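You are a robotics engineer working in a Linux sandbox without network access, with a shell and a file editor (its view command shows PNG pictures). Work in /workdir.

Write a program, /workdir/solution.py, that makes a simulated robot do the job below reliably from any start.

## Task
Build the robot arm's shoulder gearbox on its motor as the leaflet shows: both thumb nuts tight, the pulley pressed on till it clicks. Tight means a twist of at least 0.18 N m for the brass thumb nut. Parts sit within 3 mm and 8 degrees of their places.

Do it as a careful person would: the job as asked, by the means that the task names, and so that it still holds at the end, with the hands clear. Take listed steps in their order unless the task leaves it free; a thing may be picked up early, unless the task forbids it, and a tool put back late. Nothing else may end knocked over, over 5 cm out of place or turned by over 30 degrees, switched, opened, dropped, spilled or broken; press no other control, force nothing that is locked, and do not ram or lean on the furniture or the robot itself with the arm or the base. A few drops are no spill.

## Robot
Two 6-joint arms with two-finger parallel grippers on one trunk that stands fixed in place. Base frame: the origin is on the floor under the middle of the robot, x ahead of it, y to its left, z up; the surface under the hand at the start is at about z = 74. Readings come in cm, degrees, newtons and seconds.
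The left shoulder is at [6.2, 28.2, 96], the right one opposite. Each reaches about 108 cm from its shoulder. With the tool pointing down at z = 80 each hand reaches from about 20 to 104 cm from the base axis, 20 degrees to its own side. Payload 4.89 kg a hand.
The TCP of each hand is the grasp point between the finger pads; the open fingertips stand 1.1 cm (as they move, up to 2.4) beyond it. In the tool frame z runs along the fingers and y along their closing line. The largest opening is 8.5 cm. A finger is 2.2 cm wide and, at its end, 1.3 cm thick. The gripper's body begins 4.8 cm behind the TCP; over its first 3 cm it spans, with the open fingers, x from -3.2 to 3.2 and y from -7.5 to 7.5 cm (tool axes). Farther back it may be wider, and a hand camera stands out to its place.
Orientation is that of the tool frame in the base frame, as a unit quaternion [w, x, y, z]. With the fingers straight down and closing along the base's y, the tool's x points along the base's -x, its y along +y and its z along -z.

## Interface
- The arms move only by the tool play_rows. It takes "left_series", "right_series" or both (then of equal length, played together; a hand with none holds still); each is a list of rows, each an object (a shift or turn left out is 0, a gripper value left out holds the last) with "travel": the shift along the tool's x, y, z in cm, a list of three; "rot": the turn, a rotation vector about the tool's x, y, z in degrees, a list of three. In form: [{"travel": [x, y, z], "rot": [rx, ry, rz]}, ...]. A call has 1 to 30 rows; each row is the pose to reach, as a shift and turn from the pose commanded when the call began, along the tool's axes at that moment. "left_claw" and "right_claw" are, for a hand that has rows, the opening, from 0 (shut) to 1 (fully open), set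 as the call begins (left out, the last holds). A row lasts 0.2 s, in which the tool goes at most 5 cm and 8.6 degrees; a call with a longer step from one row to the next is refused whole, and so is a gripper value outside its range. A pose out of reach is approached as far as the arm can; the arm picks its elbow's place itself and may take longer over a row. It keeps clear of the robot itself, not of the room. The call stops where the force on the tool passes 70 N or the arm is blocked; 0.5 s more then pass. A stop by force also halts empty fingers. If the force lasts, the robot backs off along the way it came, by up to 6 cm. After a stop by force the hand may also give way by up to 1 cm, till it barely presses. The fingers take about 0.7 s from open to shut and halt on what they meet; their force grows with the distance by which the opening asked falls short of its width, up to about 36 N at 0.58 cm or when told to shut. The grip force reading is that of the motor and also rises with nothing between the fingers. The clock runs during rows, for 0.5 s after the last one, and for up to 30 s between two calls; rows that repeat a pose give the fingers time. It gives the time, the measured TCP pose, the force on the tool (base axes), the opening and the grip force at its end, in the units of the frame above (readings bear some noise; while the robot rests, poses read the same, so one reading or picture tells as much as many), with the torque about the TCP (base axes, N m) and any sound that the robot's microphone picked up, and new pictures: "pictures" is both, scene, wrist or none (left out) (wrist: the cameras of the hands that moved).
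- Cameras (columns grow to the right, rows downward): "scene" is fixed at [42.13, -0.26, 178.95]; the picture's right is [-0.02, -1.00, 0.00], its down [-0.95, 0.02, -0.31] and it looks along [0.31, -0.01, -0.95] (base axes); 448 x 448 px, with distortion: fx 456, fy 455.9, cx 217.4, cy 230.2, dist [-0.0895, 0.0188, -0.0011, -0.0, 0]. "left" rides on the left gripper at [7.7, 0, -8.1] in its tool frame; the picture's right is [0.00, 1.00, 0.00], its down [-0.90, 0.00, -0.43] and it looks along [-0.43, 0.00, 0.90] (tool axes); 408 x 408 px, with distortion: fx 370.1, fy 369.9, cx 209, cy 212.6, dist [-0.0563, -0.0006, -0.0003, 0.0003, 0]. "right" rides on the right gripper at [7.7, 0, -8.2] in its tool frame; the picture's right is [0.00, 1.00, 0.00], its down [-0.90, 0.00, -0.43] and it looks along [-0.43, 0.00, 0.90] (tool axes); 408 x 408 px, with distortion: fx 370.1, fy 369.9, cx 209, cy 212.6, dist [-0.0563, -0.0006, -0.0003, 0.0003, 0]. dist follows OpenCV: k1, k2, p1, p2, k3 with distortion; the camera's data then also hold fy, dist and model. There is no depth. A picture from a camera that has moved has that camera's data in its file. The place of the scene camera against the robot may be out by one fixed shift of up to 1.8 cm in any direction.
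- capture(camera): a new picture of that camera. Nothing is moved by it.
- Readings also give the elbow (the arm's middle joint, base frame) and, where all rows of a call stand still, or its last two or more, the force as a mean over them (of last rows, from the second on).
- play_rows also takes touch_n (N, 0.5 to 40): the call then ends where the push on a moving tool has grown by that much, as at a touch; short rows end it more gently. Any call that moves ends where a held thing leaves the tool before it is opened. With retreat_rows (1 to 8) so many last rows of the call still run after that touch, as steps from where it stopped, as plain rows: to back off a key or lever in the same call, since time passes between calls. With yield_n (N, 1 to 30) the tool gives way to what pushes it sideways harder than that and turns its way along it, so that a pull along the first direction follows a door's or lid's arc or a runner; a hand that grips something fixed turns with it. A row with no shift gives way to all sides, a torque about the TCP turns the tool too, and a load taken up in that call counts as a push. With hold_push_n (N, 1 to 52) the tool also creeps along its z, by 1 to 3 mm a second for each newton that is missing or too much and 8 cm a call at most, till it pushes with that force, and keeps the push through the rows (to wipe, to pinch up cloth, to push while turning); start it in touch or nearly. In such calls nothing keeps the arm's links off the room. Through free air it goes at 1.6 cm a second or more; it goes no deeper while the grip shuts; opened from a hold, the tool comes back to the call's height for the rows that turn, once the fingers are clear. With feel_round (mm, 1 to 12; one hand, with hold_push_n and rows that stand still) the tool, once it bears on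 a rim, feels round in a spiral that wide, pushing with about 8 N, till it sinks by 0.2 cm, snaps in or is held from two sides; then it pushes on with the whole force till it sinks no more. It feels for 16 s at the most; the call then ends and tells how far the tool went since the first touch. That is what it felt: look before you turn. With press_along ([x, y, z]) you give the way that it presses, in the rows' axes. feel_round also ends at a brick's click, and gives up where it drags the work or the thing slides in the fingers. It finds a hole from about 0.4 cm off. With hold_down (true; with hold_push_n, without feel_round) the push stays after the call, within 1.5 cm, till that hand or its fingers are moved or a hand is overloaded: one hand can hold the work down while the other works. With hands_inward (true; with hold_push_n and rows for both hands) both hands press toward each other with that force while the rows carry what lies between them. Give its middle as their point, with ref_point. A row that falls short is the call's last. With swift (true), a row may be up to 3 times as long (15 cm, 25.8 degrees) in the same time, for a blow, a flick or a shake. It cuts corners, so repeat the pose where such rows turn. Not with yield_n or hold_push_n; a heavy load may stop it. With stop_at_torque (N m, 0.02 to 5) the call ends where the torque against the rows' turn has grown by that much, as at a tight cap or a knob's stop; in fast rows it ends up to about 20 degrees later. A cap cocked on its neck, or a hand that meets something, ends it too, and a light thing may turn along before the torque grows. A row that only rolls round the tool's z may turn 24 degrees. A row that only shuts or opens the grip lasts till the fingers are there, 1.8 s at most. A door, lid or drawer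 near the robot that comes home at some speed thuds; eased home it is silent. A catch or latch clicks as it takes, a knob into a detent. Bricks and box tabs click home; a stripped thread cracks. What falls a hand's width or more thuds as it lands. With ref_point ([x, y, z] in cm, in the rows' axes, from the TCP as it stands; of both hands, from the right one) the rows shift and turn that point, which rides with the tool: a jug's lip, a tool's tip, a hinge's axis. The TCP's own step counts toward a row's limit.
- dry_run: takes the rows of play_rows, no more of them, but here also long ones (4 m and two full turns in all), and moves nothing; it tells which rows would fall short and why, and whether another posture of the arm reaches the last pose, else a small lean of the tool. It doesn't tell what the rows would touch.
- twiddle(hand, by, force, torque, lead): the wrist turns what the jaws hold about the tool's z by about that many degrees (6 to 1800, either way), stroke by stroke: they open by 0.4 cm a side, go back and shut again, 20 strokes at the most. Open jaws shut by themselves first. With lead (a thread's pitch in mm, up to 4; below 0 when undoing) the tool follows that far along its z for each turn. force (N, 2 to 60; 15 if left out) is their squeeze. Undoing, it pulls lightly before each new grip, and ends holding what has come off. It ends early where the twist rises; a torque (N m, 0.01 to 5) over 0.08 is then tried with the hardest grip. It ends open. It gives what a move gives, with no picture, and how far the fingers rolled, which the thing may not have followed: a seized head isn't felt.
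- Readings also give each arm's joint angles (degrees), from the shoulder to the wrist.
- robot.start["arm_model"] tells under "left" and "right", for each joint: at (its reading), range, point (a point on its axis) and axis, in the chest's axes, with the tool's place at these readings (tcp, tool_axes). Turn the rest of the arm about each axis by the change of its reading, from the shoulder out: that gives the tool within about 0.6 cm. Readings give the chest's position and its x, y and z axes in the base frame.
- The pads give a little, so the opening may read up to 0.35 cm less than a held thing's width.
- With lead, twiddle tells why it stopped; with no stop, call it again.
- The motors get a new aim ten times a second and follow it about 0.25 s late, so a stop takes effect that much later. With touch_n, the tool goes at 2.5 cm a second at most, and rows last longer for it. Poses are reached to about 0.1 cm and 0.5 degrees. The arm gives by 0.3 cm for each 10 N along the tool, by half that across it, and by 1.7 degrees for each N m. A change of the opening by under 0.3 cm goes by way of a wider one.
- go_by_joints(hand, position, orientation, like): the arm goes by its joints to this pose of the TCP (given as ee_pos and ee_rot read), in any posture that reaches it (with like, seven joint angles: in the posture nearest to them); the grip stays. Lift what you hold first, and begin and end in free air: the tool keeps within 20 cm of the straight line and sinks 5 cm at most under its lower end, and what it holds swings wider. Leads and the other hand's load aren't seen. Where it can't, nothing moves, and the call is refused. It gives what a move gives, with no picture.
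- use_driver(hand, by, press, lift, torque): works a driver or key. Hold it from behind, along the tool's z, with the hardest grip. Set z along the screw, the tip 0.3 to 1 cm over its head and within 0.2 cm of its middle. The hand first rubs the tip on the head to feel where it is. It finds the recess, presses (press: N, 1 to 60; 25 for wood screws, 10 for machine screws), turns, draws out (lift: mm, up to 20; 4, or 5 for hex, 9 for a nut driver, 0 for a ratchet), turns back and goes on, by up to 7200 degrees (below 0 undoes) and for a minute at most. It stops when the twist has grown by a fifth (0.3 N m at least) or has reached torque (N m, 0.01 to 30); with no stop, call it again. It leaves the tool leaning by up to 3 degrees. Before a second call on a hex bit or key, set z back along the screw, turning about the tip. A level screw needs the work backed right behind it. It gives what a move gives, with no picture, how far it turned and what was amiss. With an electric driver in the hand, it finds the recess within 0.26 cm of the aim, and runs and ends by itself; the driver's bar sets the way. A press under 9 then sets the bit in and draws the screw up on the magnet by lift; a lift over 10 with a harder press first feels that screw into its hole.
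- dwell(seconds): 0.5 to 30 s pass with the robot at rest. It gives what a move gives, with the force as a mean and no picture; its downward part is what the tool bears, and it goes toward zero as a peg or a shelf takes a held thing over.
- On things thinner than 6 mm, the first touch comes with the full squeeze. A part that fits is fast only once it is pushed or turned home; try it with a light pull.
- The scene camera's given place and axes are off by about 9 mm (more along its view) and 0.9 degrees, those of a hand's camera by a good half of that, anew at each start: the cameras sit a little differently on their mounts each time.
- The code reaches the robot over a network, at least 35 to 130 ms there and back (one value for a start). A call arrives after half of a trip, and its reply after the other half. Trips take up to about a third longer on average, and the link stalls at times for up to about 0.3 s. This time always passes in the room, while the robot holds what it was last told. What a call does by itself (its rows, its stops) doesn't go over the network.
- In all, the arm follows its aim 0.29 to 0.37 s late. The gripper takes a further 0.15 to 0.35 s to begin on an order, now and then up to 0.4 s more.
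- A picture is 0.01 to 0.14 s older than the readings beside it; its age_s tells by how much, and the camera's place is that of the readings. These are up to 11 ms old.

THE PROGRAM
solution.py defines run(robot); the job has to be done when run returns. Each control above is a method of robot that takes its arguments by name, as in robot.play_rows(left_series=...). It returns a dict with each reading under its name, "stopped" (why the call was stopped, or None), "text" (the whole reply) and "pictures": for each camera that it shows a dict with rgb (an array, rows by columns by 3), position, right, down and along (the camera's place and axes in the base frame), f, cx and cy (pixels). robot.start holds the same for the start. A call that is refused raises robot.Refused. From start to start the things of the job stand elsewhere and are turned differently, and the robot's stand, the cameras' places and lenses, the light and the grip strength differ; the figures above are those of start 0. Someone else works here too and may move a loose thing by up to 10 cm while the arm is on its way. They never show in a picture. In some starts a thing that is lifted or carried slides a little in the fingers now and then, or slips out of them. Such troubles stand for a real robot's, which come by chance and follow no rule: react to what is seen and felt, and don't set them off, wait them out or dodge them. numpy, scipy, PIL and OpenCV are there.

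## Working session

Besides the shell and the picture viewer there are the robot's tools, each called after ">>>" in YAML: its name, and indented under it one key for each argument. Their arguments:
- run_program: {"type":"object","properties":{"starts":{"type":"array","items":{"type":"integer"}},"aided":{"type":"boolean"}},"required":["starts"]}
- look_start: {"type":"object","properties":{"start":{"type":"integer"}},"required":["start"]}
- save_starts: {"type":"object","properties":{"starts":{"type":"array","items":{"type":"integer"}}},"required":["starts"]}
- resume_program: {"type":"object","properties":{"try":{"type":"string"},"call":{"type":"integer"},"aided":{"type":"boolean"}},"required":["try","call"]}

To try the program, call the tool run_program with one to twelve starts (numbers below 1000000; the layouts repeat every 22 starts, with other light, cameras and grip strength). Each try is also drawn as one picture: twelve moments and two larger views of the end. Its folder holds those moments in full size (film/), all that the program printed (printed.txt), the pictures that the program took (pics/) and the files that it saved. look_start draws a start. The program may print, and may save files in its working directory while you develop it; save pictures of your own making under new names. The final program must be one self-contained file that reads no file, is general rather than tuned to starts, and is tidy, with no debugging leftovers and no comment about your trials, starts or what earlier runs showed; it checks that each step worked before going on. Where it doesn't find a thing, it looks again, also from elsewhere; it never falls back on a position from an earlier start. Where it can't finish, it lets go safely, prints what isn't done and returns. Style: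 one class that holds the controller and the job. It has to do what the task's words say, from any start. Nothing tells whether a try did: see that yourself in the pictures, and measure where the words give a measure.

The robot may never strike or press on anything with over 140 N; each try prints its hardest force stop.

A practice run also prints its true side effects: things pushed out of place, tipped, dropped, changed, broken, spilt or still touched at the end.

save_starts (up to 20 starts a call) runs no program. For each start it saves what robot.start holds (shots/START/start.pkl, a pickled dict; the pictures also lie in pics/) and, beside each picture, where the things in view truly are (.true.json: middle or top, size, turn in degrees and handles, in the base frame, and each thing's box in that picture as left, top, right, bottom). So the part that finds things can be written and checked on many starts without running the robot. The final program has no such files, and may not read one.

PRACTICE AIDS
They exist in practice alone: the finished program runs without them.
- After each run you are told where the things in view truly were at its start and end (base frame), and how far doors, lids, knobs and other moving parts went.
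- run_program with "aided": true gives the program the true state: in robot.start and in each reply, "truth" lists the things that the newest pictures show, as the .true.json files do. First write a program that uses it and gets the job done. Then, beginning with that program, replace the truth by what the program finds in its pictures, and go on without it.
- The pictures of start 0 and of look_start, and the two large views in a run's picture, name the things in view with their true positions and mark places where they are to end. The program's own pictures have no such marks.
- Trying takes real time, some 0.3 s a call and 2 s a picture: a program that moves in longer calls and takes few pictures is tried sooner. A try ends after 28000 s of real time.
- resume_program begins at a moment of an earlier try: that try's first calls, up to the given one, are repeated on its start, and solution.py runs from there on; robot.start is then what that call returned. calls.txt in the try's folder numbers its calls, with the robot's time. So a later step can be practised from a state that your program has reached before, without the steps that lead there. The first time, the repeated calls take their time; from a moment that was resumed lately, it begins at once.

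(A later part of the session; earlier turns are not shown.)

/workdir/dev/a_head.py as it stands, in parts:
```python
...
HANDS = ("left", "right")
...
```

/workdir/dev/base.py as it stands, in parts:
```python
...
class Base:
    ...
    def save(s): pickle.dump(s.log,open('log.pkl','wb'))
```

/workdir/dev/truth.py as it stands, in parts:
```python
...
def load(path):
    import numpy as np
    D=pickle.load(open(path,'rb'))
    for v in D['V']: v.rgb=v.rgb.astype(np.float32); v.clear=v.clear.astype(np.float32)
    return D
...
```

>>> save_starts:
  starts: [1140,1141,1142,1143,1144,1145,1146,1147,1148,1149,1150,1151,1152,1153,1154,1155,1156,1157,1158,1159]

```text
shots/1140: start.pkl, pics/000_scene.true.json, pics/000_right.true.json, pics/000_left.true.json
shots/1141: start.pkl, pics/000_scene.true.json, pics/000_right.true.json, pics/000_left.true.json
shots/1142: start.pkl, pics/000_scene.true.json, pics/000_right.true.json, pics/000_left.true.json
shots/1143: start.pkl, pics/000_scene.true.json, pics/000_right.true.json, pics/000_left.true.json
shots/1144: start.pkl, pics/000_scene.true.json, pics/000_right.true.json, pics/000_left.true.json
shots/1145: start.pkl, pics/000_scene.true.json, pics/000_right.true.json, pics/000_left.true.json
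shots/1146: start.pkl, pics/000_scene.true.json, pics/000_right.true.json, pics/000_left.true.json
shots/1147: start.pkl, pics/000_scene.true.json, pics/000_right.true.json, pics/000_left.true.json
shots/1148: start.pkl, pics/000_scene.true.json, pics/000_right.true.json, pics/000_left.true.json
shots/1149: start.pkl, pics/000_scene.true.json, pics/000_right.true.json, pics/000_left.true.json
shots/1150: start.pkl, pics/000_scene.true.json, pics/000_right.true.json, pics/000_left.true.json
shots/1151: start.pkl, pics/000_scene.true.json, pics/000_right.true.json, pics/000_left.true.json
shots/1152: start.pkl, pics/000_scene.true.json, pics/000_right.true.json, pics/000_left.true.json
shots/1153: start.pkl, pics/000_scene.true.json, pics/000_right.true.json, pics/000_left.true.json
shots/1154: start.pkl, pics/000_scene.true.json, pics/000_right.true.json, pics/000_left.true.json
shots/1155: start.pkl, pics/000_scene.true.json, pics/000_right.true.json, pics/000_left.true.json
shots/1156: start.pkl, pics/000_scene.true.json, pics/000_right.true.json, pics/000_left.true.json
shots/1157: start.pkl, pics/000_scene.true.json, pics/000_right.true.json, pics/000_left.true.json
shots/1158: start.pkl, pics/000_scene.true.json, pics/000_right.true.json, pics/000_left.true.json
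shots/1159: start.pkl, pics/000_scene.true.json, pics/000_right.true.json, pics/000_left.true.json
```

```bash
cd /workdir/dev; du -sh ../shots ../runs; df -h /workdir | tail -1; cat > t36.py <<'E'
exec(open('det.py').read())
rows=[]
for d in sorted(glob.glob('/workdir/shots/*'),key=lambda d:int(d.split('/')[-1])):
    s=pickle.load(open(d+'/start.pkl','rb')); st=int(d.split('/')[-1])
    for h in HANDS:
        rgb=s['pictures'][h]['rgb'].astype(np.float32)
        f=cv2.GaussianBlur(rgb,(0,0),1.5)+4
        m=(f[...,2]>1.12*f[...,0])&(f[...,2]>0.98*f[...,1])&(f.mean(2)>60); m[260:]=False; m=ndimage.binary_erosion(m,iterations=4)
        t=np.median(f[m],0); g=rgb.mean(2)
        noise=1.48*np.median(abs((g-cv2.GaussianBlur(g,(0,0),2))[m]))
        # sharpness: finger edges
        a=np.hypot(*np.gradient(cv2.GaussianBlur(g,(0,0),0.5)))[250:]; b=np.hypot(*np.gradient(cv2.GaussianBlur(g,(0,0),2.5)))[250:]
        sharp=np.percentile(a,99.5)/np.percentile(b,99.5)
        rows.append((st,h=='right',*t,np.log(t[2]/t[0]),np.log(t[1])-np.log(t[0]*t[2])/2,t.mean(),noise,sharp,(rgb.max(2)>=254).mean()))
A=np.array(rows); np.save('cams.npy',A)
names=['blue','green','bright','noise','sharp','clip']
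for k,n in enumerate(names):
    c=A[:,5+k]; o=np.argsort(c); print(n,np.percentile(c,[0,2,10,50,90,98,100]).round(3))
    for i in list(o[:4])+list(o[-4:]): print('    ',int(A[i,0]),'LR'[int(A[i,1])],A[i,2:5].round(),A[i,5:])
E
python t36.py
```

```text
435M	../shots
4.5G	../runs
/dev/vda        252G  6.5G   75G   8% /
blue [nan nan nan nan nan nan nan]
     1090 L [128. 136. 145.] [  0.12  -0.   136.31   0.9    2.24   0.  ]
     1074 L [155. 182. 203.] [  0.27   0.03 180.01   0.88   2.91   0.04]
     25 L [107. 126. 144.] [  0.29   0.01 125.82   0.73   2.85   0.  ]
     1116 L [105. 130. 142.] [  0.3    0.07 125.88   0.7    3.06   0.  ]
     33 L [108. 158. 206.] [  0.65   0.06 157.26   1.13   2.73   0.01]
     20 L [ 98. 150. 188.] [  0.65   0.1  145.02   1.1    2.28   0.  ]
     1138 L [nan nan nan] [ nan  nan  nan  nan 1.92 0.  ]
     1108 R [nan nan nan] [ nan  nan  nan  nan 3.45 0.  ]
green [nan nan nan nan nan nan nan]
     1053 L [151. 177. 222.] [  0.38  -0.03 183.49  16.5    2.69   0.01]
     1090 L [128. 136. 145.] [  0.12  -0.   136.31   0.9    2.24   0.  ]
     1082 L [120. 142. 168.] [  0.33  -0.   143.28   0.88   3.08   0.  ]
     24 L [121. 151. 185.] [  0.42   0.01 152.51   0.74   2.35   0.  ]
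     1013 L [103. 144. 171.] [  0.51   0.08 139.67   0.79   2.47   0.  ]
     20 L [ 98. 150. 188.] [  0.65   0.1  145.02   1.1    2.28   0.  ]
     1138 L [nan nan nan] [ nan  nan  nan  nan 1.92 0.  ]
     1108 R [nan nan nan] [ nan  nan  nan  nan 3.45 0.  ]
bright [nan nan nan nan nan nan nan]
     1111 R [ 74.  98. 125.] [ 0.52  0.02 98.77  0.7   2.63  0.  ]
     1104 R [ 79. 101. 122.] [  0.43   0.03 100.67   0.67   2.24   0.  ]
     10 R [ 80. 104. 122.] [  0.43   0.05 102.1    0.78   2.86   0.  ]
     1002 R [ 79. 104. 125.] [  0.46   0.04 102.29   0.72   3.01   0.  ]
     1039 R [158. 203. 239.] [  0.41   0.04 200.13   0.85   2.77   0.03]
     1088 L [157. 203. 256.] [  0.49   0.01 205.47   0.88   3.01   0.08]
     1108 R [nan nan nan] [ nan  nan  nan  nan 3.45 0.  ]
     1138 L [nan nan nan] [ nan  nan  nan  nan 1.92 0.  ]
noise [nan nan nan nan nan nan nan]
     6 L [ 98. 122. 142.] [  0.37   0.03 120.86   0.67   2.2    0.  ]
     1147 R [103. 132. 151.] [  0.39   0.06 128.57   0.67   2.13   0.  ]
     1104 R [ 79. 101. 122.] [  0.43   0.03 100.67   0.67   2.24   0.  ]
     1053 R [120. 151. 182.] [  0.42   0.02 150.7    0.68   2.42   0.  ]
     1053 L [151. 177. 222.] [  0.38  -0.03 183.49  16.5    2.69   0.01]
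     1043 L [ 97. 123. 147.] [  0.41   0.03 122.11  17.99   3.11   0.  ]
     1108 R [nan nan nan] [ nan  nan  nan  nan 3.45 0.  ]
     1138 L [nan nan nan] [ nan  nan  nan  nan 1.92 0.  ]
sharp [1.73 2.06 2.25 2.74 3.21 3.43 3.59]
     1038 R [ 95. 127. 157.] [  0.5    0.03 126.58   0.71   1.73   0.  ]
     4 R [114. 160. 206.] [  0.59   0.05 159.96   0.88   1.83   0.02]
     1138 L [nan nan nan] [ nan  nan  nan  nan 1.92 0.  ]
     1061 R [122. 172. 216.] [  0.57   0.06 170.1    1.77   1.98   0.02]
     21 L [104. 138. 176.] [  0.53   0.02 139.24   0.74   3.49   0.  ]
     1075 L [ 93. 126. 155.] [  0.51   0.05 124.65   0.77   3.49   0.  ]
     36 R [119. 152. 175.] [  0.38   0.05 148.8    0.83   3.55   0.  ]
     1156 L [ 98. 131. 154.] [  0.45   0.06 127.72   0.76   3.59   0.  ]
clip [0.   0.   0.   0.   0.02 0.03 0.08]
     0 L [101. 131. 155.] [  0.43   0.05 128.7    0.73   3.1    0.  ]
     1159 R [ 82. 107. 130.] [  0.46   0.03 106.65   0.68   2.68   0.  ]
     1 L [106. 136. 159.] [  0.41   0.05 133.63   0.73   3.28   0.  ]
     1 R [113. 146. 169.] [  0.41   0.05 142.45   0.73   2.34   0.  ]
     39 L [144. 181. 210.] [  0.37   0.04 178.42   0.92   3.07   0.04]
     3 L [134. 175. 215.] [  0.47   0.03 174.65   0.75   2.07   0.04]
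     1155 L [144. 186. 235.] [  0.49   0.01 188.09   0.9    2.87   0.05]
     1088 L [157. 203. 256.] [  0.49   0.01 205.47   0.88   3.01   0.08]
numpy/_core/fromnumeric.py:3860: RuntimeWarning: Mean of empty slice.
  return _methods._mean(a, axis=axis, dtype=dtype,
numpy/_core/_methods.py:136: RuntimeWarning: invalid value encountered in divide
  ret = um.true_divide(
numpy/_core/_methods.py:144: RuntimeWarning: invalid value encountered in divide
  ret = ret.dtype.type(ret / rcount)
```

```bash
cd /workdir/dev; ls; wc -l a_head.py b_parts.py c_class.py d_stock.py e_job.py; cat a_head.py b_parts.py
```

```text
W0.pkl
a_head.py
b_parts.py
base.py
build.sh
c_class.py
cal1.py
cams.npy
col.py
collect.py
core.py
d_stock.py
det.py
digest.py
drops.py
e_job.py
edit.py
geo.py
geo2.py
geo3.py
good1
good2
harness.py
mock.py
mont.py
motors.pkl
old
old2
old3
old4
old5
p1.py
p2.py
p3.py
p4.py
rot.py
sv.py
t1.py
t10.py
t11.py
t12.py
t13.py
t14.py
t15.py
t16.py
t17.py
t18.py
t19.py
t2.py
t20.py
t21.py
t22.py
t23.py
t24.py
t25.py
t26.py
t27.py
t28.py
t29.py
t3.py
t30.py
t31.py
t32.py
t33.py
t34.py
t35.py
t36.py
t4.py
t5.py
t6.py
t7.py
t8.py
t9.py
truth.py
vis.py
x1.py
x10.py
x11.py
x12.py
x13.py
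x14.py
x15.py
x2.py
x3.py
x4.py
x5.py
x6.py
x7.py
x8.py
x9.py
  147 a_head.py
  362 b_parts.py
  323 c_class.py
  230 d_stock.py
  482 e_job.py
 1544 total
"""Builds the shoulder gearbox on its motor, following the leaflet. Units: cm, degrees, N."""
from itertools import product
from types import SimpleNamespace as Record

import cv2
import numpy as np
from scipy import ndimage
from scipy.optimize import least_squares
from scipy.spatial import cKDTree
from scipy.spatial.distance import cdist
from scipy.spatial.transform import Rotation

HANDS = ("left", "right")
UP = np.array([0.0, 0.0, 1.0])
TABLE_Z = 74.0

# The arm: shoulder-to-wrist length in use, the wrist's offsets, and the last joint's range in use.
ARM_LENGTH, WRIST_SIDE, WRIST_STEP, TOOL_LENGTH, ROLL_RANGE = 81.0, 13.4, 10.0, 24.2, 166.0
WRIST_RADIUS, CARRY_STEP = 6.5, 2.0
FULL_OPENING, JITTER, COMPLIANCE = 8.5, 0.055, np.array([0.015, 0.015, 0.03])
TOOL_DOWN = np.diag([-1.0, 1.0, -1.0])
CAMERA_PLACE = np.array([7.7, 0.0, -8.1])
CAMERA_AXES = Rotation.from_euler("zy", [90.0, -25.52], degrees=True).as_matrix()

# The motor. Heights count from the top of its plate, angles from the direction of its cam.
PLATE_HEIGHT, CAM_OFFSET, RING_RADIUS, HOLE_RADIUS, STUD_RADIUS = 6.4, 0.3, 3.2, 0.63, 5.8
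CAM_TIP, STANDOFF_TOP, COVER_TOP, BOSS_TOP, STUD_TOP, SHAFT_TOP = 1.9, 2.4, 3.0, 4.0, 4.3, 6.0
PIN_FOOT, ROTOR_FOOT, BEARING_FOOT, PULLEY_FOOT = -1.0, 0.45, 3.35, 4.78
THREAD_LENGTH, THREAD_PITCH, NUT_TORQUES = 0.75, 0.125, (0.3, 0.3, 0.3, 0.25, 0.25, 0.22, 0.22, 0.2)
BASE_HEIGHT, BLOCK_HEIGHT = 1.0, 1.5
SIXTHS = np.arange(6) * 60.0


def turn(axis, degrees):
    return Rotation.from_euler(axis, degrees, degrees=True).as_matrix()


def spin(vector):
    """The rotation matrix of a rotation vector in degrees."""
    return Rotation.from_rotvec(vector, degrees=True).as_matrix()


def spin_of(matrix):
    return Rotation.from_matrix(matrix).as_rotvec(degrees=True)


def attitude(yaw, lean=0.0):
    """The tool's axes. A negative lean points the fingers away from the camera's side."""
    return turn("z", yaw) @ turn("y", lean) @ TOOL_DOWN


def wrap(angle, period=360.0):
    return (angle + period / 2) % period - period / 2


def polar(radius, angle, z=0.0):
    radius, angle, z = np.broadcast_arrays(radius, np.radians(angle), z)
    return np.stack([radius * np.cos(angle), radius * np.sin(angle), z], -1)


def unit(vector):
    return vector / np.linalg.norm(vector, axis=-1, keepdims=True)


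def fingertip(opening):
    """How far the fingertips stand beyond the TCP."""
    return float(np.interp(opening, [0.0, 1.7, 3.46, 5.13, 6.82, 8.5], [2.39, 2.42, 2.33, 2.08, 1.68, 1.1]))


def hand_boxes(opening, inner=None):
    """The hand as boxes (low corner, high corner) in the tool frame; y stands for both sides."""
    half, tip = opening / 2, fingertip(opening)
    gap = half if inner is None else inner / 2
    return np.array([
        [[-1.1, gap, tip - 4.0], [1.1, half + 1.35, fingertip(2 * gap)]],
        [[-1.5, gap, tip - 6.5], [1.5, max(half + 3.1, 4.2), tip - 4.0]],
        [[-1.7, half + 1.0, -9.5], [1.7, 7.5, -3.2]],
        [[-2.2, 0.0, -10.0], [2.2, 7.5, -4.8]],
        [[-5.7, 0.0, -13.0], [9.8, 2.0, -8.1]],
        [[-5.0, 0.0, -32.0], [5.0, 5.0, -10.0]],
    ])


def circles(centres, radius, count, outward=True):
    """Points on level circles, and their normals."""
    normals = polar(1.0, np.arange(count) * 360.0 / count)
    centres = np.reshape(centres, (-1, 1, 3)).astype(float)
    points = (centres + radius * normals).reshape(-1, 3)
    return points, np.tile(normals if outward else -normals, (len(centres), 1))


def project(view, points):
    """Pixels of points of the base frame."""
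    local = (np.asarray(points) - view.position) @ view.axes
    depth = np.maximum(local[..., 2], 0.1)
    x, y = np.clip(local[..., 0] / depth, -1.5, 1.5), np.clip(local[..., 1] / depth, -1.5, 1.5)
    k1, k2, p1, p2, k3 = view.dist
    r = x * x + y * y
    gain = 1 + r * (k1 + r * (k2 + r * k3))
    u = x * gain + 2 * p1 * x * y + p2 * (r + 2 * x * x)
    v = y * gain + p1 * (r + 2 * y * y) + 2 * p2 * x * y
    return np.stack([u, v], -1) * view.focal + view.centre


def sample(image, pixels):
    return ndimage.map_coordinates(image, [pixels[..., 1], pixels[..., 0]], order=1, mode="nearest")


def find_edges(view, image, points, normals, reach, ridge=False):
    """Near each model point, the pixel where the image falls most steeply along the normal
    (or peaks, for a ridge). Gives the pixels, the normals in the picture and the contrasts."""
    pixels = project(view, points)
    tangent = unit(project(view, points + 0.01 * np.cross(UP, normals)) - pixels)
    across = np.stack([tangent[:, 1], -tangent[:, 0]], -1)
    across *= np.sign(((project(view, points + 0.01 * normals) - pixels) * across).sum(1))[:, None]
    steps = np.arange(-reach - 3, reach + 3.01, 0.25)
    profile = sample(image, pixels[:, None] + steps[None, :, None] * across[:, None])
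    if ridge:
        response = -64 * ndimage.gaussian_filter1d(profile, 6, axis=1, order=2, mode="nearest")
    else:
        response = -4 * ndimage.gaussian_filter1d(profile, 3, axis=1, order=1, mode="nearest")
    best, each = response[:, 12:-12].argmax(1) + 12, np.arange(len(points))
    before, peak, after = (response[each, best + k] for k in (-1, 0, 1))
    good = (peak >= before) & (peak >= after) & (peak > 0) & (sample(view.clear, pixels) > 0.99)
    shift = steps[best] + good * 0.125 * (before - after) / np.minimum(before - 2 * peak + after, -1e-9)
    return pixels + shift[:, None] * across, across, peak * good


def level_grid(centre, half, cell):
    """A square of points on a level plane, indexed by x and y."""
    ticks = np.arange(-round(half / cell), round(half / cell) + 1) * cell
    x, y = np.meshgrid(ticks, ticks, indexing="ij")
    return np.asarray(centre) + np.stack([x, y, 0 * x], -1)


def largest(mask):
    """The largest connected piece of a mask."""
    labels, count = ndimage.label(mask)
    return labels == 1 + np.argmax(np.bincount(labels.ravel(), minlength=2)[1:])


def convex(mask):
    """The convex hull of a mask."""
    hull = cv2.convexHull(cv2.findNonZero(mask.astype(np.uint8)))
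    return cv2.fillConvexPoly(np.zeros(mask.shape, np.uint8), hull, 1) > 0


def joined(*outlines):
    return tuple(np.concatenate(arrays) for arrays in zip(*outlines))


def lozenge(middle, end, z):
    """The outline of the cover or of the motor's plate: a middle circle tapering to two ends."""
    flank = np.degrees(np.arccos((middle - end) / STUD_RADIUS))
    share = np.linspace(0.0, 1.0, 8)[1:-1, None]
    points, normals = [], []
    for angle in np.arange(0.0, 360.0, 15.0):
        at_end = abs(wrap(angle, 180.0)) < flank
        centre = [np.sign(np.cos(np.radians(angle))) * STUD_RADIUS * at_end, 0.0, z]
        points.append([centre + polar(end if at_end else middle, angle)])
        normals.append([polar(1.0, angle)])
    for angle in (flank, -flank, 180 + flank, 180 - flank):
        tip = polar(end, angle, z) + [np.sign(np.cos(np.radians(angle))) * STUD_RADIUS, 0.0, 0.0]
        points.append(share * tip + (1 - share) * polar(middle, angle, z))
        normals.append(np.tile(polar(1.0, angle), (len(share), 1)))
    return np.concatenate(points), np.concatenate(normals)


def lobes(z):
    """The outline of the six-lobed disc: a cycloid less the radius of the ring pins."""
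    t = np.arange(72) * 5.0
    path = polar(RING_RADIUS, t, z) + polar(CAM_OFFSET, 7 * t)
    normals = unit(polar(RING_RADIUS, t) + polar(7 * CAM_OFFSET, 7 * t))
    return path - 0.68 * normals, normals


def bar(length, width, z):
    """The outline of a rectangle that lies along x."""
    sides = [([x, s * width / 2, z], [0.0, s, 0.0]) for x in np.linspace(-0.42, 0.42, 10) * length for s in (1, -1)]
    ends = [([s * length / 2, y, z], [s, 0.0, 0.0]) for y in np.linspace(-0.3, 0.3, 6) * width for s in (1, -1)]
    return tuple(np.array(column) for column in zip(*(sides + ends)))


def column(x, radius, low, high):
    """Points on an upright cylinder that stands at x."""
    heights = np.linspace(low, high, int((high - low) / 0.7) + 2)
    return circles([[x, 0.0, z] for z in heights], radius, int(8 + 8 * radius))[0]


def slab(length, width, low, high):
    """Points on the bottom and the top of a box that lies along x."""
    x, y = (np.linspace(-size / 2, size / 2, int(size / 0.7) + 2) for size in (length, width))
    return np.stack(np.meshgrid(x, y, [low, high]), -1).reshape(-1, 3)


def upright(colours, radius, width, grip, face, body, **changes):
    """A kind of loose part; its place is the middle of its foot. Its face is matched in the colours, from the score
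    least on. Its body, and its shape as the tint shows it, are made of convex pieces; period is the turn that makes
    it look the same. The fingers close on width, with their tips grip over the foot and up to slack off its middle,
    in the direction across if that is given. It can slide so far down the fingers and still be held."""
    usual = dict(colours=colours, radius=radius, width=width, grip=grip, face=face, body=body, shape=body, tilt=0.0,
                 foot=np.zeros(3), tint=colours[0], least=0.55, period=0, across=None, slack=0.7, slide=0.8)
    return Record(**{**usual, **changes})


def tipped(kind, tilt, pivot, grip, back, then, **changes):
    """The part tilted about its y axis, with the point pivot of its axis over its place. Taken at back along its
    x axis and turned in the air, it is set down as the kind then."""
    spec, axes = PARTS[kind], turn("y", tilt)
    foot = -pivot * axes[:, 2] * [1.0, 1.0, 0.0] - (np.concatenate(spec.body) @ axes[2]).min() * UP
    body = [foot + piece @ axes.T for piece in spec.body]
    pose = dict(tilt=tilt, foot=foot, body=body, shape=body[:1], grip=grip, back=back, then=then, face=None,
                radius=np.linalg.norm(np.concatenate(body)[:, :2], axis=1).max(),
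                period=0 if tilt == 180 else 360, across=None if tilt == 180 else 90.0)
    return Record(**{**vars(spec), **pose, **changes})


PARTS = {
    "cover": upright(["white"], 7.0, 3.4, 0.8, least=0.6, period=180,
                     face=joined(lozenge(4.1, 1.2, 0.6), circles(polar(STUD_RADIUS, [0, 180], 0.6), 0.47, 16, False)),
                     body=[np.r_[lozenge(4.1, 1.2, 0.0)[0], lozenge(4.1, 1.2, 0.6)[0]], column(0, 1.7, 0.6, 1.6)]),
    "pulley": upright(["white"], 2.1, 4.2, 0.5, period=60,
                      face=joined(circles([0, 0, 1.8], 2.1, 72), circles(polar(1.15, SIXTHS, 1.8), 0.2, 6, False)),
                      body=[column(0, 2.1, 0.0, 1.8)], shape=[column(0, 2.1, 1.5, 1.8)]),
    "disc": upright(["orange", "lit orange"], 2.8, 5.1, 0.3, least=0.5, period=60, across=30.0,
                    face=joined(lobes(1.2), circles([0, 0, 1.2], 1.03, 24, False),
                                circles(polar(1.7, SIXTHS, 1.2), 0.52, 12, False)),
                    body=[np.r_[lobes(0.0)[0], lobes(1.2)[0]]]),
    "rotor": upright(["teal"], 2.2, 1.2, 2.6, face=circles([0, 0, 1.4], 2.2, 48), shape=[column(0, 2.2, 0.8, 1.4)],
                     body=[column(0, 2.2, 0.8, 1.4), column(0, 1.9, 0.0, 0.8), column(0, 0.6, 1.4, 5.5)], slide=2.7),
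    "nut": upright(["brass"], 1.4, 2.8, 0.4, face=circles([0, 0, 1.4], 1.35, 48), shape=[column(0, 1.4, 1.2, 1.4)],
                   body=[column(0, 1.4, 0.4, 1.4), column(0, 0.8, 0.0, 0.4)]),
    "bearing": upright(["red"], 1.0, 2.0, 0.5, face=circles([0, 0, 1.3], 0.81, 36),
                       body=[column(0, 1.0, 0.0, 1.3)], shape=[column(0, 0.95, 1.2, 1.3)]),
    "pin": upright(["steel", "white"], 0.6, 1.2, 2.45, least=0.8, face=circles([0, 0, 3.36], 0.54, 32),
                   body=[column(0, 0.6, 0.0, 3.4)], shape=[column(0, 0.6, 3.3, 3.4)], tint="glint"),
}
PARTS.update({
    "lying pin": tipped("pin", 90, 1.7, 0.2, 0.7, "pin", colours=["steel"], least=0.55, period=180, slack=1.3,
                        face=bar(3.4, 0.95, 0.9), shape=[slab(3.3, 0.7, 0.9, 1.0)]),
    "lying bearing": tipped("bearing", 90, 0.65, 0.2, 0.9, "bearing", tint="glint", period=180,
                            shape=[slab(1.3, 1.1, 1.6, 1.7)]),
    "lying nut": tipped("nut", 90, 0.9, 0.2, 0.7, "nut"),
    "lying pulley": tipped("pulley", 90, 0.9, 0.7, 0.7, "pulley", tint="bright"),
    "lying rotor": tipped("rotor", 113, 3.8, 0.2, 0.0, "rotor"),
    "leaning rotor": tipped("rotor", 57, 3.8, 2.0, 0.0, "rotor"),
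    "inverted nut": tipped("nut", 180, 0.0, 0.2, 0.2, "lying nut", face=circles([0, 0, 1.0], 1.35, 48)),
    "inverted pulley": tipped("pulley", 180, 0.0, 0.2, 0.0, "lying pulley", face=circles([0, 0, 1.8], 2.1, 72)),
})
BY_ITS_ENDS = Record(width=3.4, grip=0.75, across=0.0, period=180, slack=0.7)
NEEDED = {"bearing": 2, "disc": 1, "pin": 7, "rotor": 1, "cover": 1, "nut": 2, "pulley": 1}
MOTOR_POSTS = [column(0, 0.3, 0.0, CAM_TIP)] + [
    column(x, *size) for x in (STUD_RADIUS, -STUD_RADIUS) for size in ((0.7, 0.0, STANDOFF_TOP), (0.4, STANDOFF_TOP, STUD_TOP))]
MOTOR_BODY = MOTOR_POSTS + [
    np.concatenate([lozenge(4.5, 1.3, z)[0] for z in (0.0, -0.8, -1.6)]),
    column(0, 4.0, -PLATE_HEIGHT, 0.0), slab(16.0, 11.2, -PLATE_HEIGHT, BASE_HEIGHT - PLATE_HEIGHT)]
UNDER_PLATE = np.concatenate([lozenge(4.5, 1.3, z)[0] for z in np.arange(-5.4, -1.6, 0.8)])
SHADES = {"steel": (1, 0, 0), "white": (1, 0, 0), "orange": (1, 0, -0.5), "brass": (1, 0, -1), "teal": (-1, 1.5, -0.5),
          "red": (2, -2, 0)}
CELL = 0.15
LEANS = (0.0, -10.0, -20.0, -30.0, 20.0, 30.0, 40.0, 50.0, 58.0)


def placed(points, thing):
    """Points of a thing's own frame in the base frame."""
    return thing.place + points @ turn("z", thing.yaw).T


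def depth_in(mask):
    """How far each cell of the table's grid lies inside the mask; below 0 outside."""
    return CELL * (ndimage.distance_transform_edt(mask) - ndimage.distance_transform_edt(~mask))


def family(kind):
    """The name of a part, whichever way up it is."""
    return kind.split()[-1]


def kinds_of(name):
    """The ways in which a part may lie that differ in their outline."""
    return [kind for kind, spec in PARTS.items() if family(kind) == name and spec.tilt != 180]


def margin(kind):
    """How far inside the table's mat a part must be: the white rim round it looks like a lying pin."""
    return 0.8 if kind == "lying pin" else -1.0


def height_of(kind):
    return np.concatenate(PARTS[kind].body)[:, 2].max()


def covers(piece, point):
    """Whether a convex piece lies over or under the point."""
    hull = cv2.convexHull(piece[:, :2].astype(np.float32))
    return cv2.pointPolygonTest(hull, (float(point[0]), float(point[1])), False) > 0


def ramp(value, zero, one):
    return np.clip((value - zero) / (one - zero), 0.0, 1.0)


def sort_colours(view):
    """The view, with masks of its colours as judged against the table's."""
    rgb = view.rgb + 4.0
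    bluish = (rgb[..., 2] > 1.25 * rgb[..., 0]) & (rgb[..., 2] > rgb[..., 1]) & (view.clear > 0)
    view.table = np.median(rgb[bluish], 0) if bluish.sum() > 2000 else np.float32([92.0, 120.0, 145.0])
    red, green, blue = np.moveaxis(np.log(cv2.GaussianBlur(rgb, (0, 0), 0.8) / view.table), -1, 0)
    warm, verdant = red - blue, green - (red + blue) / 2
    grey = ramp(warm, 0.15, 0.35) * ramp(warm, 0.85, 0.7) * ramp(abs(verdant + 0.03), 0.13, 0.08)
    orange = ramp(warm, 1.0, 1.2) * ramp(verdant, 0.02, -0.05)
    masks = {
        "table": ramp(abs(warm), 0.2, 0.12) * ramp(abs(verdant), 0.12, 0.07),
        "steel": grey * ramp(red, -0.35, -0.1),
        "bright": grey * ramp(red, -0.08, 0.12),
        "glint": grey * ramp(red, -0.25, -0.05) * ramp(red - ndimage.grey_opening(red, 23), 0.18, 0.38),
        "white": grey * ramp(red, 0.15, 0.35),
        "orange": orange,
        "lit orange": orange * ramp(red, 0.15, 0.4),
        "brass": ramp(warm, 0.5, 0.8) * ramp(verdant, 0.1, 0.18),
        "teal": ramp(warm, 0.1, -0.1) * ramp(verdant, 0.12, 0.25),
        "red": ramp(warm, 0.25, 0.45) * ramp(warm, 1.4, 1.1) * ramp(verdant, -0.06, -0.13),
        "wood": ramp(warm, 0.7, 0.85) * ramp(warm, 1.45, 1.25) * ramp(abs(verdant - 0.02), 0.14, 0.09),
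    }
    view.masks = {colour: mask.astype(np.float16) for colour, mask in masks.items()}
    view.unclaimed = view.clear.copy()
    return view


def stencil(kind, yaw, cell):
    """A filter that answers 1 where the part's face lies, turned by the yaw."""
    spec = PARTS[kind]
    points, normals = (array @ turn("z", yaw).T for array in spec.face)
    middle = int((spec.radius + 0.9) / cell)
    kernel = np.zeros((2 * middle + 1,) * 2, np.float32)
    taps = ((0.0, 1.0), (-0.48, -0.5), (0.48, -0.5)) if kind == "bearing" else ((-0.22, 1.0), (0.25, -1.0))
    for offset, weight in taps:
        at = (points + offset * normals)[:, :2] / cell + middle
        low, rest = np.floor(at).astype(int), at % 1.0
        for corner in ((0, 0), (0, 1), (1, 0), (1, 1)):
            np.add.at(kernel, tuple((low + corner).T), weight * (1 - abs(rest - corner)).prod(1) / len(points))
    return kernel


def overlay(views, grid, colours):
    """The colours' masks at the grid's points, as a mean over the views that see them, and the views' weight."""
    total, weight = np.zeros((len(colours),) + grid.shape[:2], np.float32), np.zeros(grid.shape[:2], np.float32)
    for view in views:
        u, v = np.moveaxis(project(view, grid).astype(np.float32), -1, 0)
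        steep = -unit(grid - view.position)[..., 2]
        seen = cv2.remap(view.unclaimed, u, v, cv2.INTER_NEAREST) * ramp(steep, 0.5, 1.0).astype(np.float32) ** 2
        weight += seen
        for layer, colour in zip(total, colours):
            layer += seen * cv2.remap(view.masks[colour].astype(np.float32), u, v, cv2.INTER_LINEAR)
    return total / np.maximum(weight, 1e-3), weight


def match(views, kind, grid, cell):
    """How well a part of the kind, standing at each of the grid's points, explains the views; and its yaw."""
    spec = PARTS[kind]
    masks, _ = overlay(views, grid + spec.face[0][0, 2] * UP, spec.colours)
    best, best_yaw = np.full(grid.shape[:2], -1.0, np.float32), np.zeros(grid.shape[:2])
    for yaw in np.arange(0.0, max(spec.period, 1), 4.0):
        kernel = stencil(kind, yaw, cell)
        score = np.max([cv2.filter2D(mask, -1, kernel, borderType=cv2.BORDER_CONSTANT) for mask in masks], 0)
        best_yaw[score > best] = yaw
        best = np.maximum(best, score)
    return best, best_yaw


def silhouette(view, pieces):
    """The pixels that convex pieces cover."""
    mask = np.zeros(view.clear.shape, np.uint8)
    for piece in filter(len, pieces):
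        cv2.fillConvexPoly(mask, cv2.convexHull(project(view, piece).round().astype(np.int32)), 1)
    return mask


def claim(views, thing, body):
    """Keeps the outline of a known thing out of all later matches in these views."""
    for view in views:
        view.unclaimed *= 1 - silhouette(view, [placed(piece, thing) for piece in body])


def traces(views, kind, grid, heights):
    """Points over the grid at which two views or more show the tint of a part of the kind, the plainest first."""
    spec, cell = PARTS[kind], grid[1, 0, 0] - grid[0, 0, 0]
    spread = 0.4 * np.ptp(spec.shape[0][:, :2], axis=0).min() / cell
    volume = []
    for height in heights:
        layers = [overlay([view], grid + height * UP, [spec.tint]) for view in views]
        layers = np.sort([ndimage.gaussian_filter(masks[0] * (weight > 0.1), spread) for masks, weight in layers], 0)
        volume.append(layers[-2] * (1.0 + layers.mean(0)))
    volume = np.array(volume)
    peaks = np.argwhere((volume == ndimage.maximum_filter(volume, (9, 11, 11))) & (volume > 0.1))
    return [grid[i, j] + heights[k] * UP for k, i, j in sorted(peaks, key=lambda peak: -volume[tuple(peak)])]


def fit_shape(views, kind, point):
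    """Moves and turns a part about the point till its shape best covers what has its tint in the views."""
    spec = PARTS[kind]
    middle = np.concatenate(spec.shape).mean(0)
    window = point + column(0, PARTS[family(kind)].radius + 1.7, -1.0, 1.0)
    patches = []
    for view in views:
        tinted = cv2.morphologyEx(view.masks[spec.tint] * view.unclaimed, cv2.MORPH_CLOSE, np.ones((3, 3), np.uint8))
        patches.append(ndimage.binary_fill_holes(tinted > 0.4) * silhouette(view, [window]))

    def part_at(values):
        return Record(kind=kind, place=values[:3] - turn("z", values[3]) @ middle, yaw=values[3])

    def overlap(values):
        pieces = [placed(piece, part_at(values)) for piece in spec.shape]
        drawn = [silhouette(view, pieces) & (view.unclaimed > 0) for view in views]
        return (sum(np.count_nonzero(a & b) for a, b in zip(drawn, patches))
                / max(1, sum(np.count_nonzero(a | b) for a, b in zip(drawn, patches))))

    fits = []
    for first in np.arange(0.0, max(spec.period, 1), 180.0):
        values = max((np.r_[point, first + yaw] for yaw in np.arange(0.0, min(max(spec.period, 1), 180), 15.0)), key=overlap)
        score = overlap(values)
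        for step in (0.5, 0.25, 0.12, 0.06):
            moves = step * np.diag([1.0, 1.0, 2.0, 24.0])[:4 if spec.period else 3]
            while True:
                best, at = max(((overlap(at), at) for at in values + np.r_[moves, -moves]), key=lambda pair: pair[0])
                if best <= score:
                    break
                score, values = best, at
        fits.append(Record(**vars(part_at(values)), score=score))
    return max(fits, key=lambda part: part.score)


def measure(view, kind, place, yaw):
    """Fits a part's face to the edges in the view. Gives place, yaw and the share of the outline that fits."""
    spec = PARTS[kind]
    points, normals = spec.face
    shade = 100.0 * view.rgb / view.table @ SHADES[spec.colours[0]]

    def outline(values):
        return placed(points + values[3] * normals, Record(place=np.r_[values[:2], place[2]], yaw=values[2]))

    def misfit(values):
        errors = ((project(view, outline(values)) - pixels) * across).sum(1) * weight
        return np.r_[errors, values[:2] - place[:2], (values[2] - yaw) * (0.01 if spec.period else 100.0), values[3] * 10.0]

    values = np.r_[place[:2], yaw, 0.0]
    for reach in (4.0, 2.5, 1.5):
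        pixels, across, contrast = find_edges(view, shade, outline(values), normals @ turn("z", values[2]).T, reach,
                                              ridge=kind == "bearing")
        weight = np.clip(contrast / max(np.percentile(contrast, 75), 1e-6), 0.0, 1.0)
        values = least_squares(misfit, values, loss="soft_l1", f_scale=0.4).x
    share = np.mean((weight > 0.15) & (abs(misfit(values)[:-4]) < 0.8 * weight))
    return np.r_[values[:2], place[2]], values[2], share


def sight(view, kind, place, reach):
    """The best match for a part within the reach of a place, with its score, measured."""
    grid = level_grid(place, PARTS[kind].radius + reach + 1.5, 0.1)
    score, yaws = match([view], kind, grid, 0.1)
    score[np.linalg.norm(grid - place, axis=2) > reach] = -1.0
    cell = np.unravel_index(score.argmax(), score.shape)
    place, yaw, share = measure(view, kind, grid[cell], yaws[cell])
    return Record(kind=kind, place=place, yaw=yaw, score=score[cell], share=share)


def is_inverted(view, part):
    """Whether a nut shows the edge of its hub, or a pulley the side without small holes."""
    name = family(part.kind)
    radii = {"nut": 0.65, "pulley": 0.95}[name] + np.linspace(0.0, 0.4, 9)[:, None]
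    shade = sample(view.rgb[..., 0], project(view, part.place + polar(radii, np.arange(72) * 5.0, height_of(name))))
    return bool(np.percentile(shade, 3) < 0.85 * np.median(shade)) == (name == "nut")


def clearance(points, position, axes, boxes):
    """The least distance from the hand's boxes to the points that stand higher than its lowest corner."""
    tips = boxes[0, 1] * [[1, 1, 1], [1, -1, 1], [-1, 1, 1], [-1, -1, 1]]
    local = (points[points[:, 2] > (position + tips @ axes.T)[:, 2].min() - 0.05] - position) @ axes
    local[:, 1] = abs(local[:, 1])
    outside = np.maximum(boxes[:, None, 0] - local, local - boxes[:, None, 1])
    return np.min(np.linalg.norm(np.maximum(outside, 0.0), axis=2) + np.minimum(outside.max(2), 0.0), initial=9.0)


def grip_pose(hold, place, yaw, lean=0.0):
    """The tool's pose when it holds a part that stands at the place. A leant tool holds by its lowest corner."""
    axes, along = attitude(yaw, lean), np.clip(-lean / 42.0, -1.0, 1.0)
    height = hold.grip + (1.1 - abs(along)) * abs(np.sin(np.radians(lean)))
    return place + height * UP - axes @ [along, 0.0, fingertip(hold.width)], axes


def touch_pose(point, yaw, lean, side):
    """The tool's pose, leant sideways too, in which the lowest part of the shut fingertips is at the point."""
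    axes = attitude(yaw, lean) @ turn("x", side)
    return point - axes @ np.r_[np.clip(-2.0 * axes[2, :2], -1.0, 1.0) * [1.0, 1.2], fingertip(0.0)], axes


def find_drive_pins(view, foot):
    """The turn of a held rotor that is seen from the side, and how far it beats any other turn."""
    side = unit(np.cross(UP, foot - view.position))
    slope = np.linalg.norm([ndimage.gaussian_filter(np.log(layer + 20.0), 0.9, order=(0, 1))
                            for layer in np.moveaxis(view.rgb, -1, 0)], axis=0)
    yaws = np.arange(0.0, 60.0, 0.25)
    flanks = np.array([edge * side + z * UP for edge in (-0.19, 0.19) for z in (0.15, 0.3, 0.45, 0.6)])
    points = foot + polar(1.7, yaws[:, None] + np.arange(6) * 60.0)[:, :, None] + flanks
    score = np.max([np.sqrt(sample(slope, project(view, points + shift * side + lift * UP))).mean((1, 2))
                    for shift in np.arange(-0.3, 0.31, 0.02) for lift in np.arange(-0.3, 0.31, 0.1)], 0)
    yaw = yaws[score.argmax()]
    return yaw, score.max() / score[abs(wrap(yaws - yaw, 60.0)) > 6.0].max()
```

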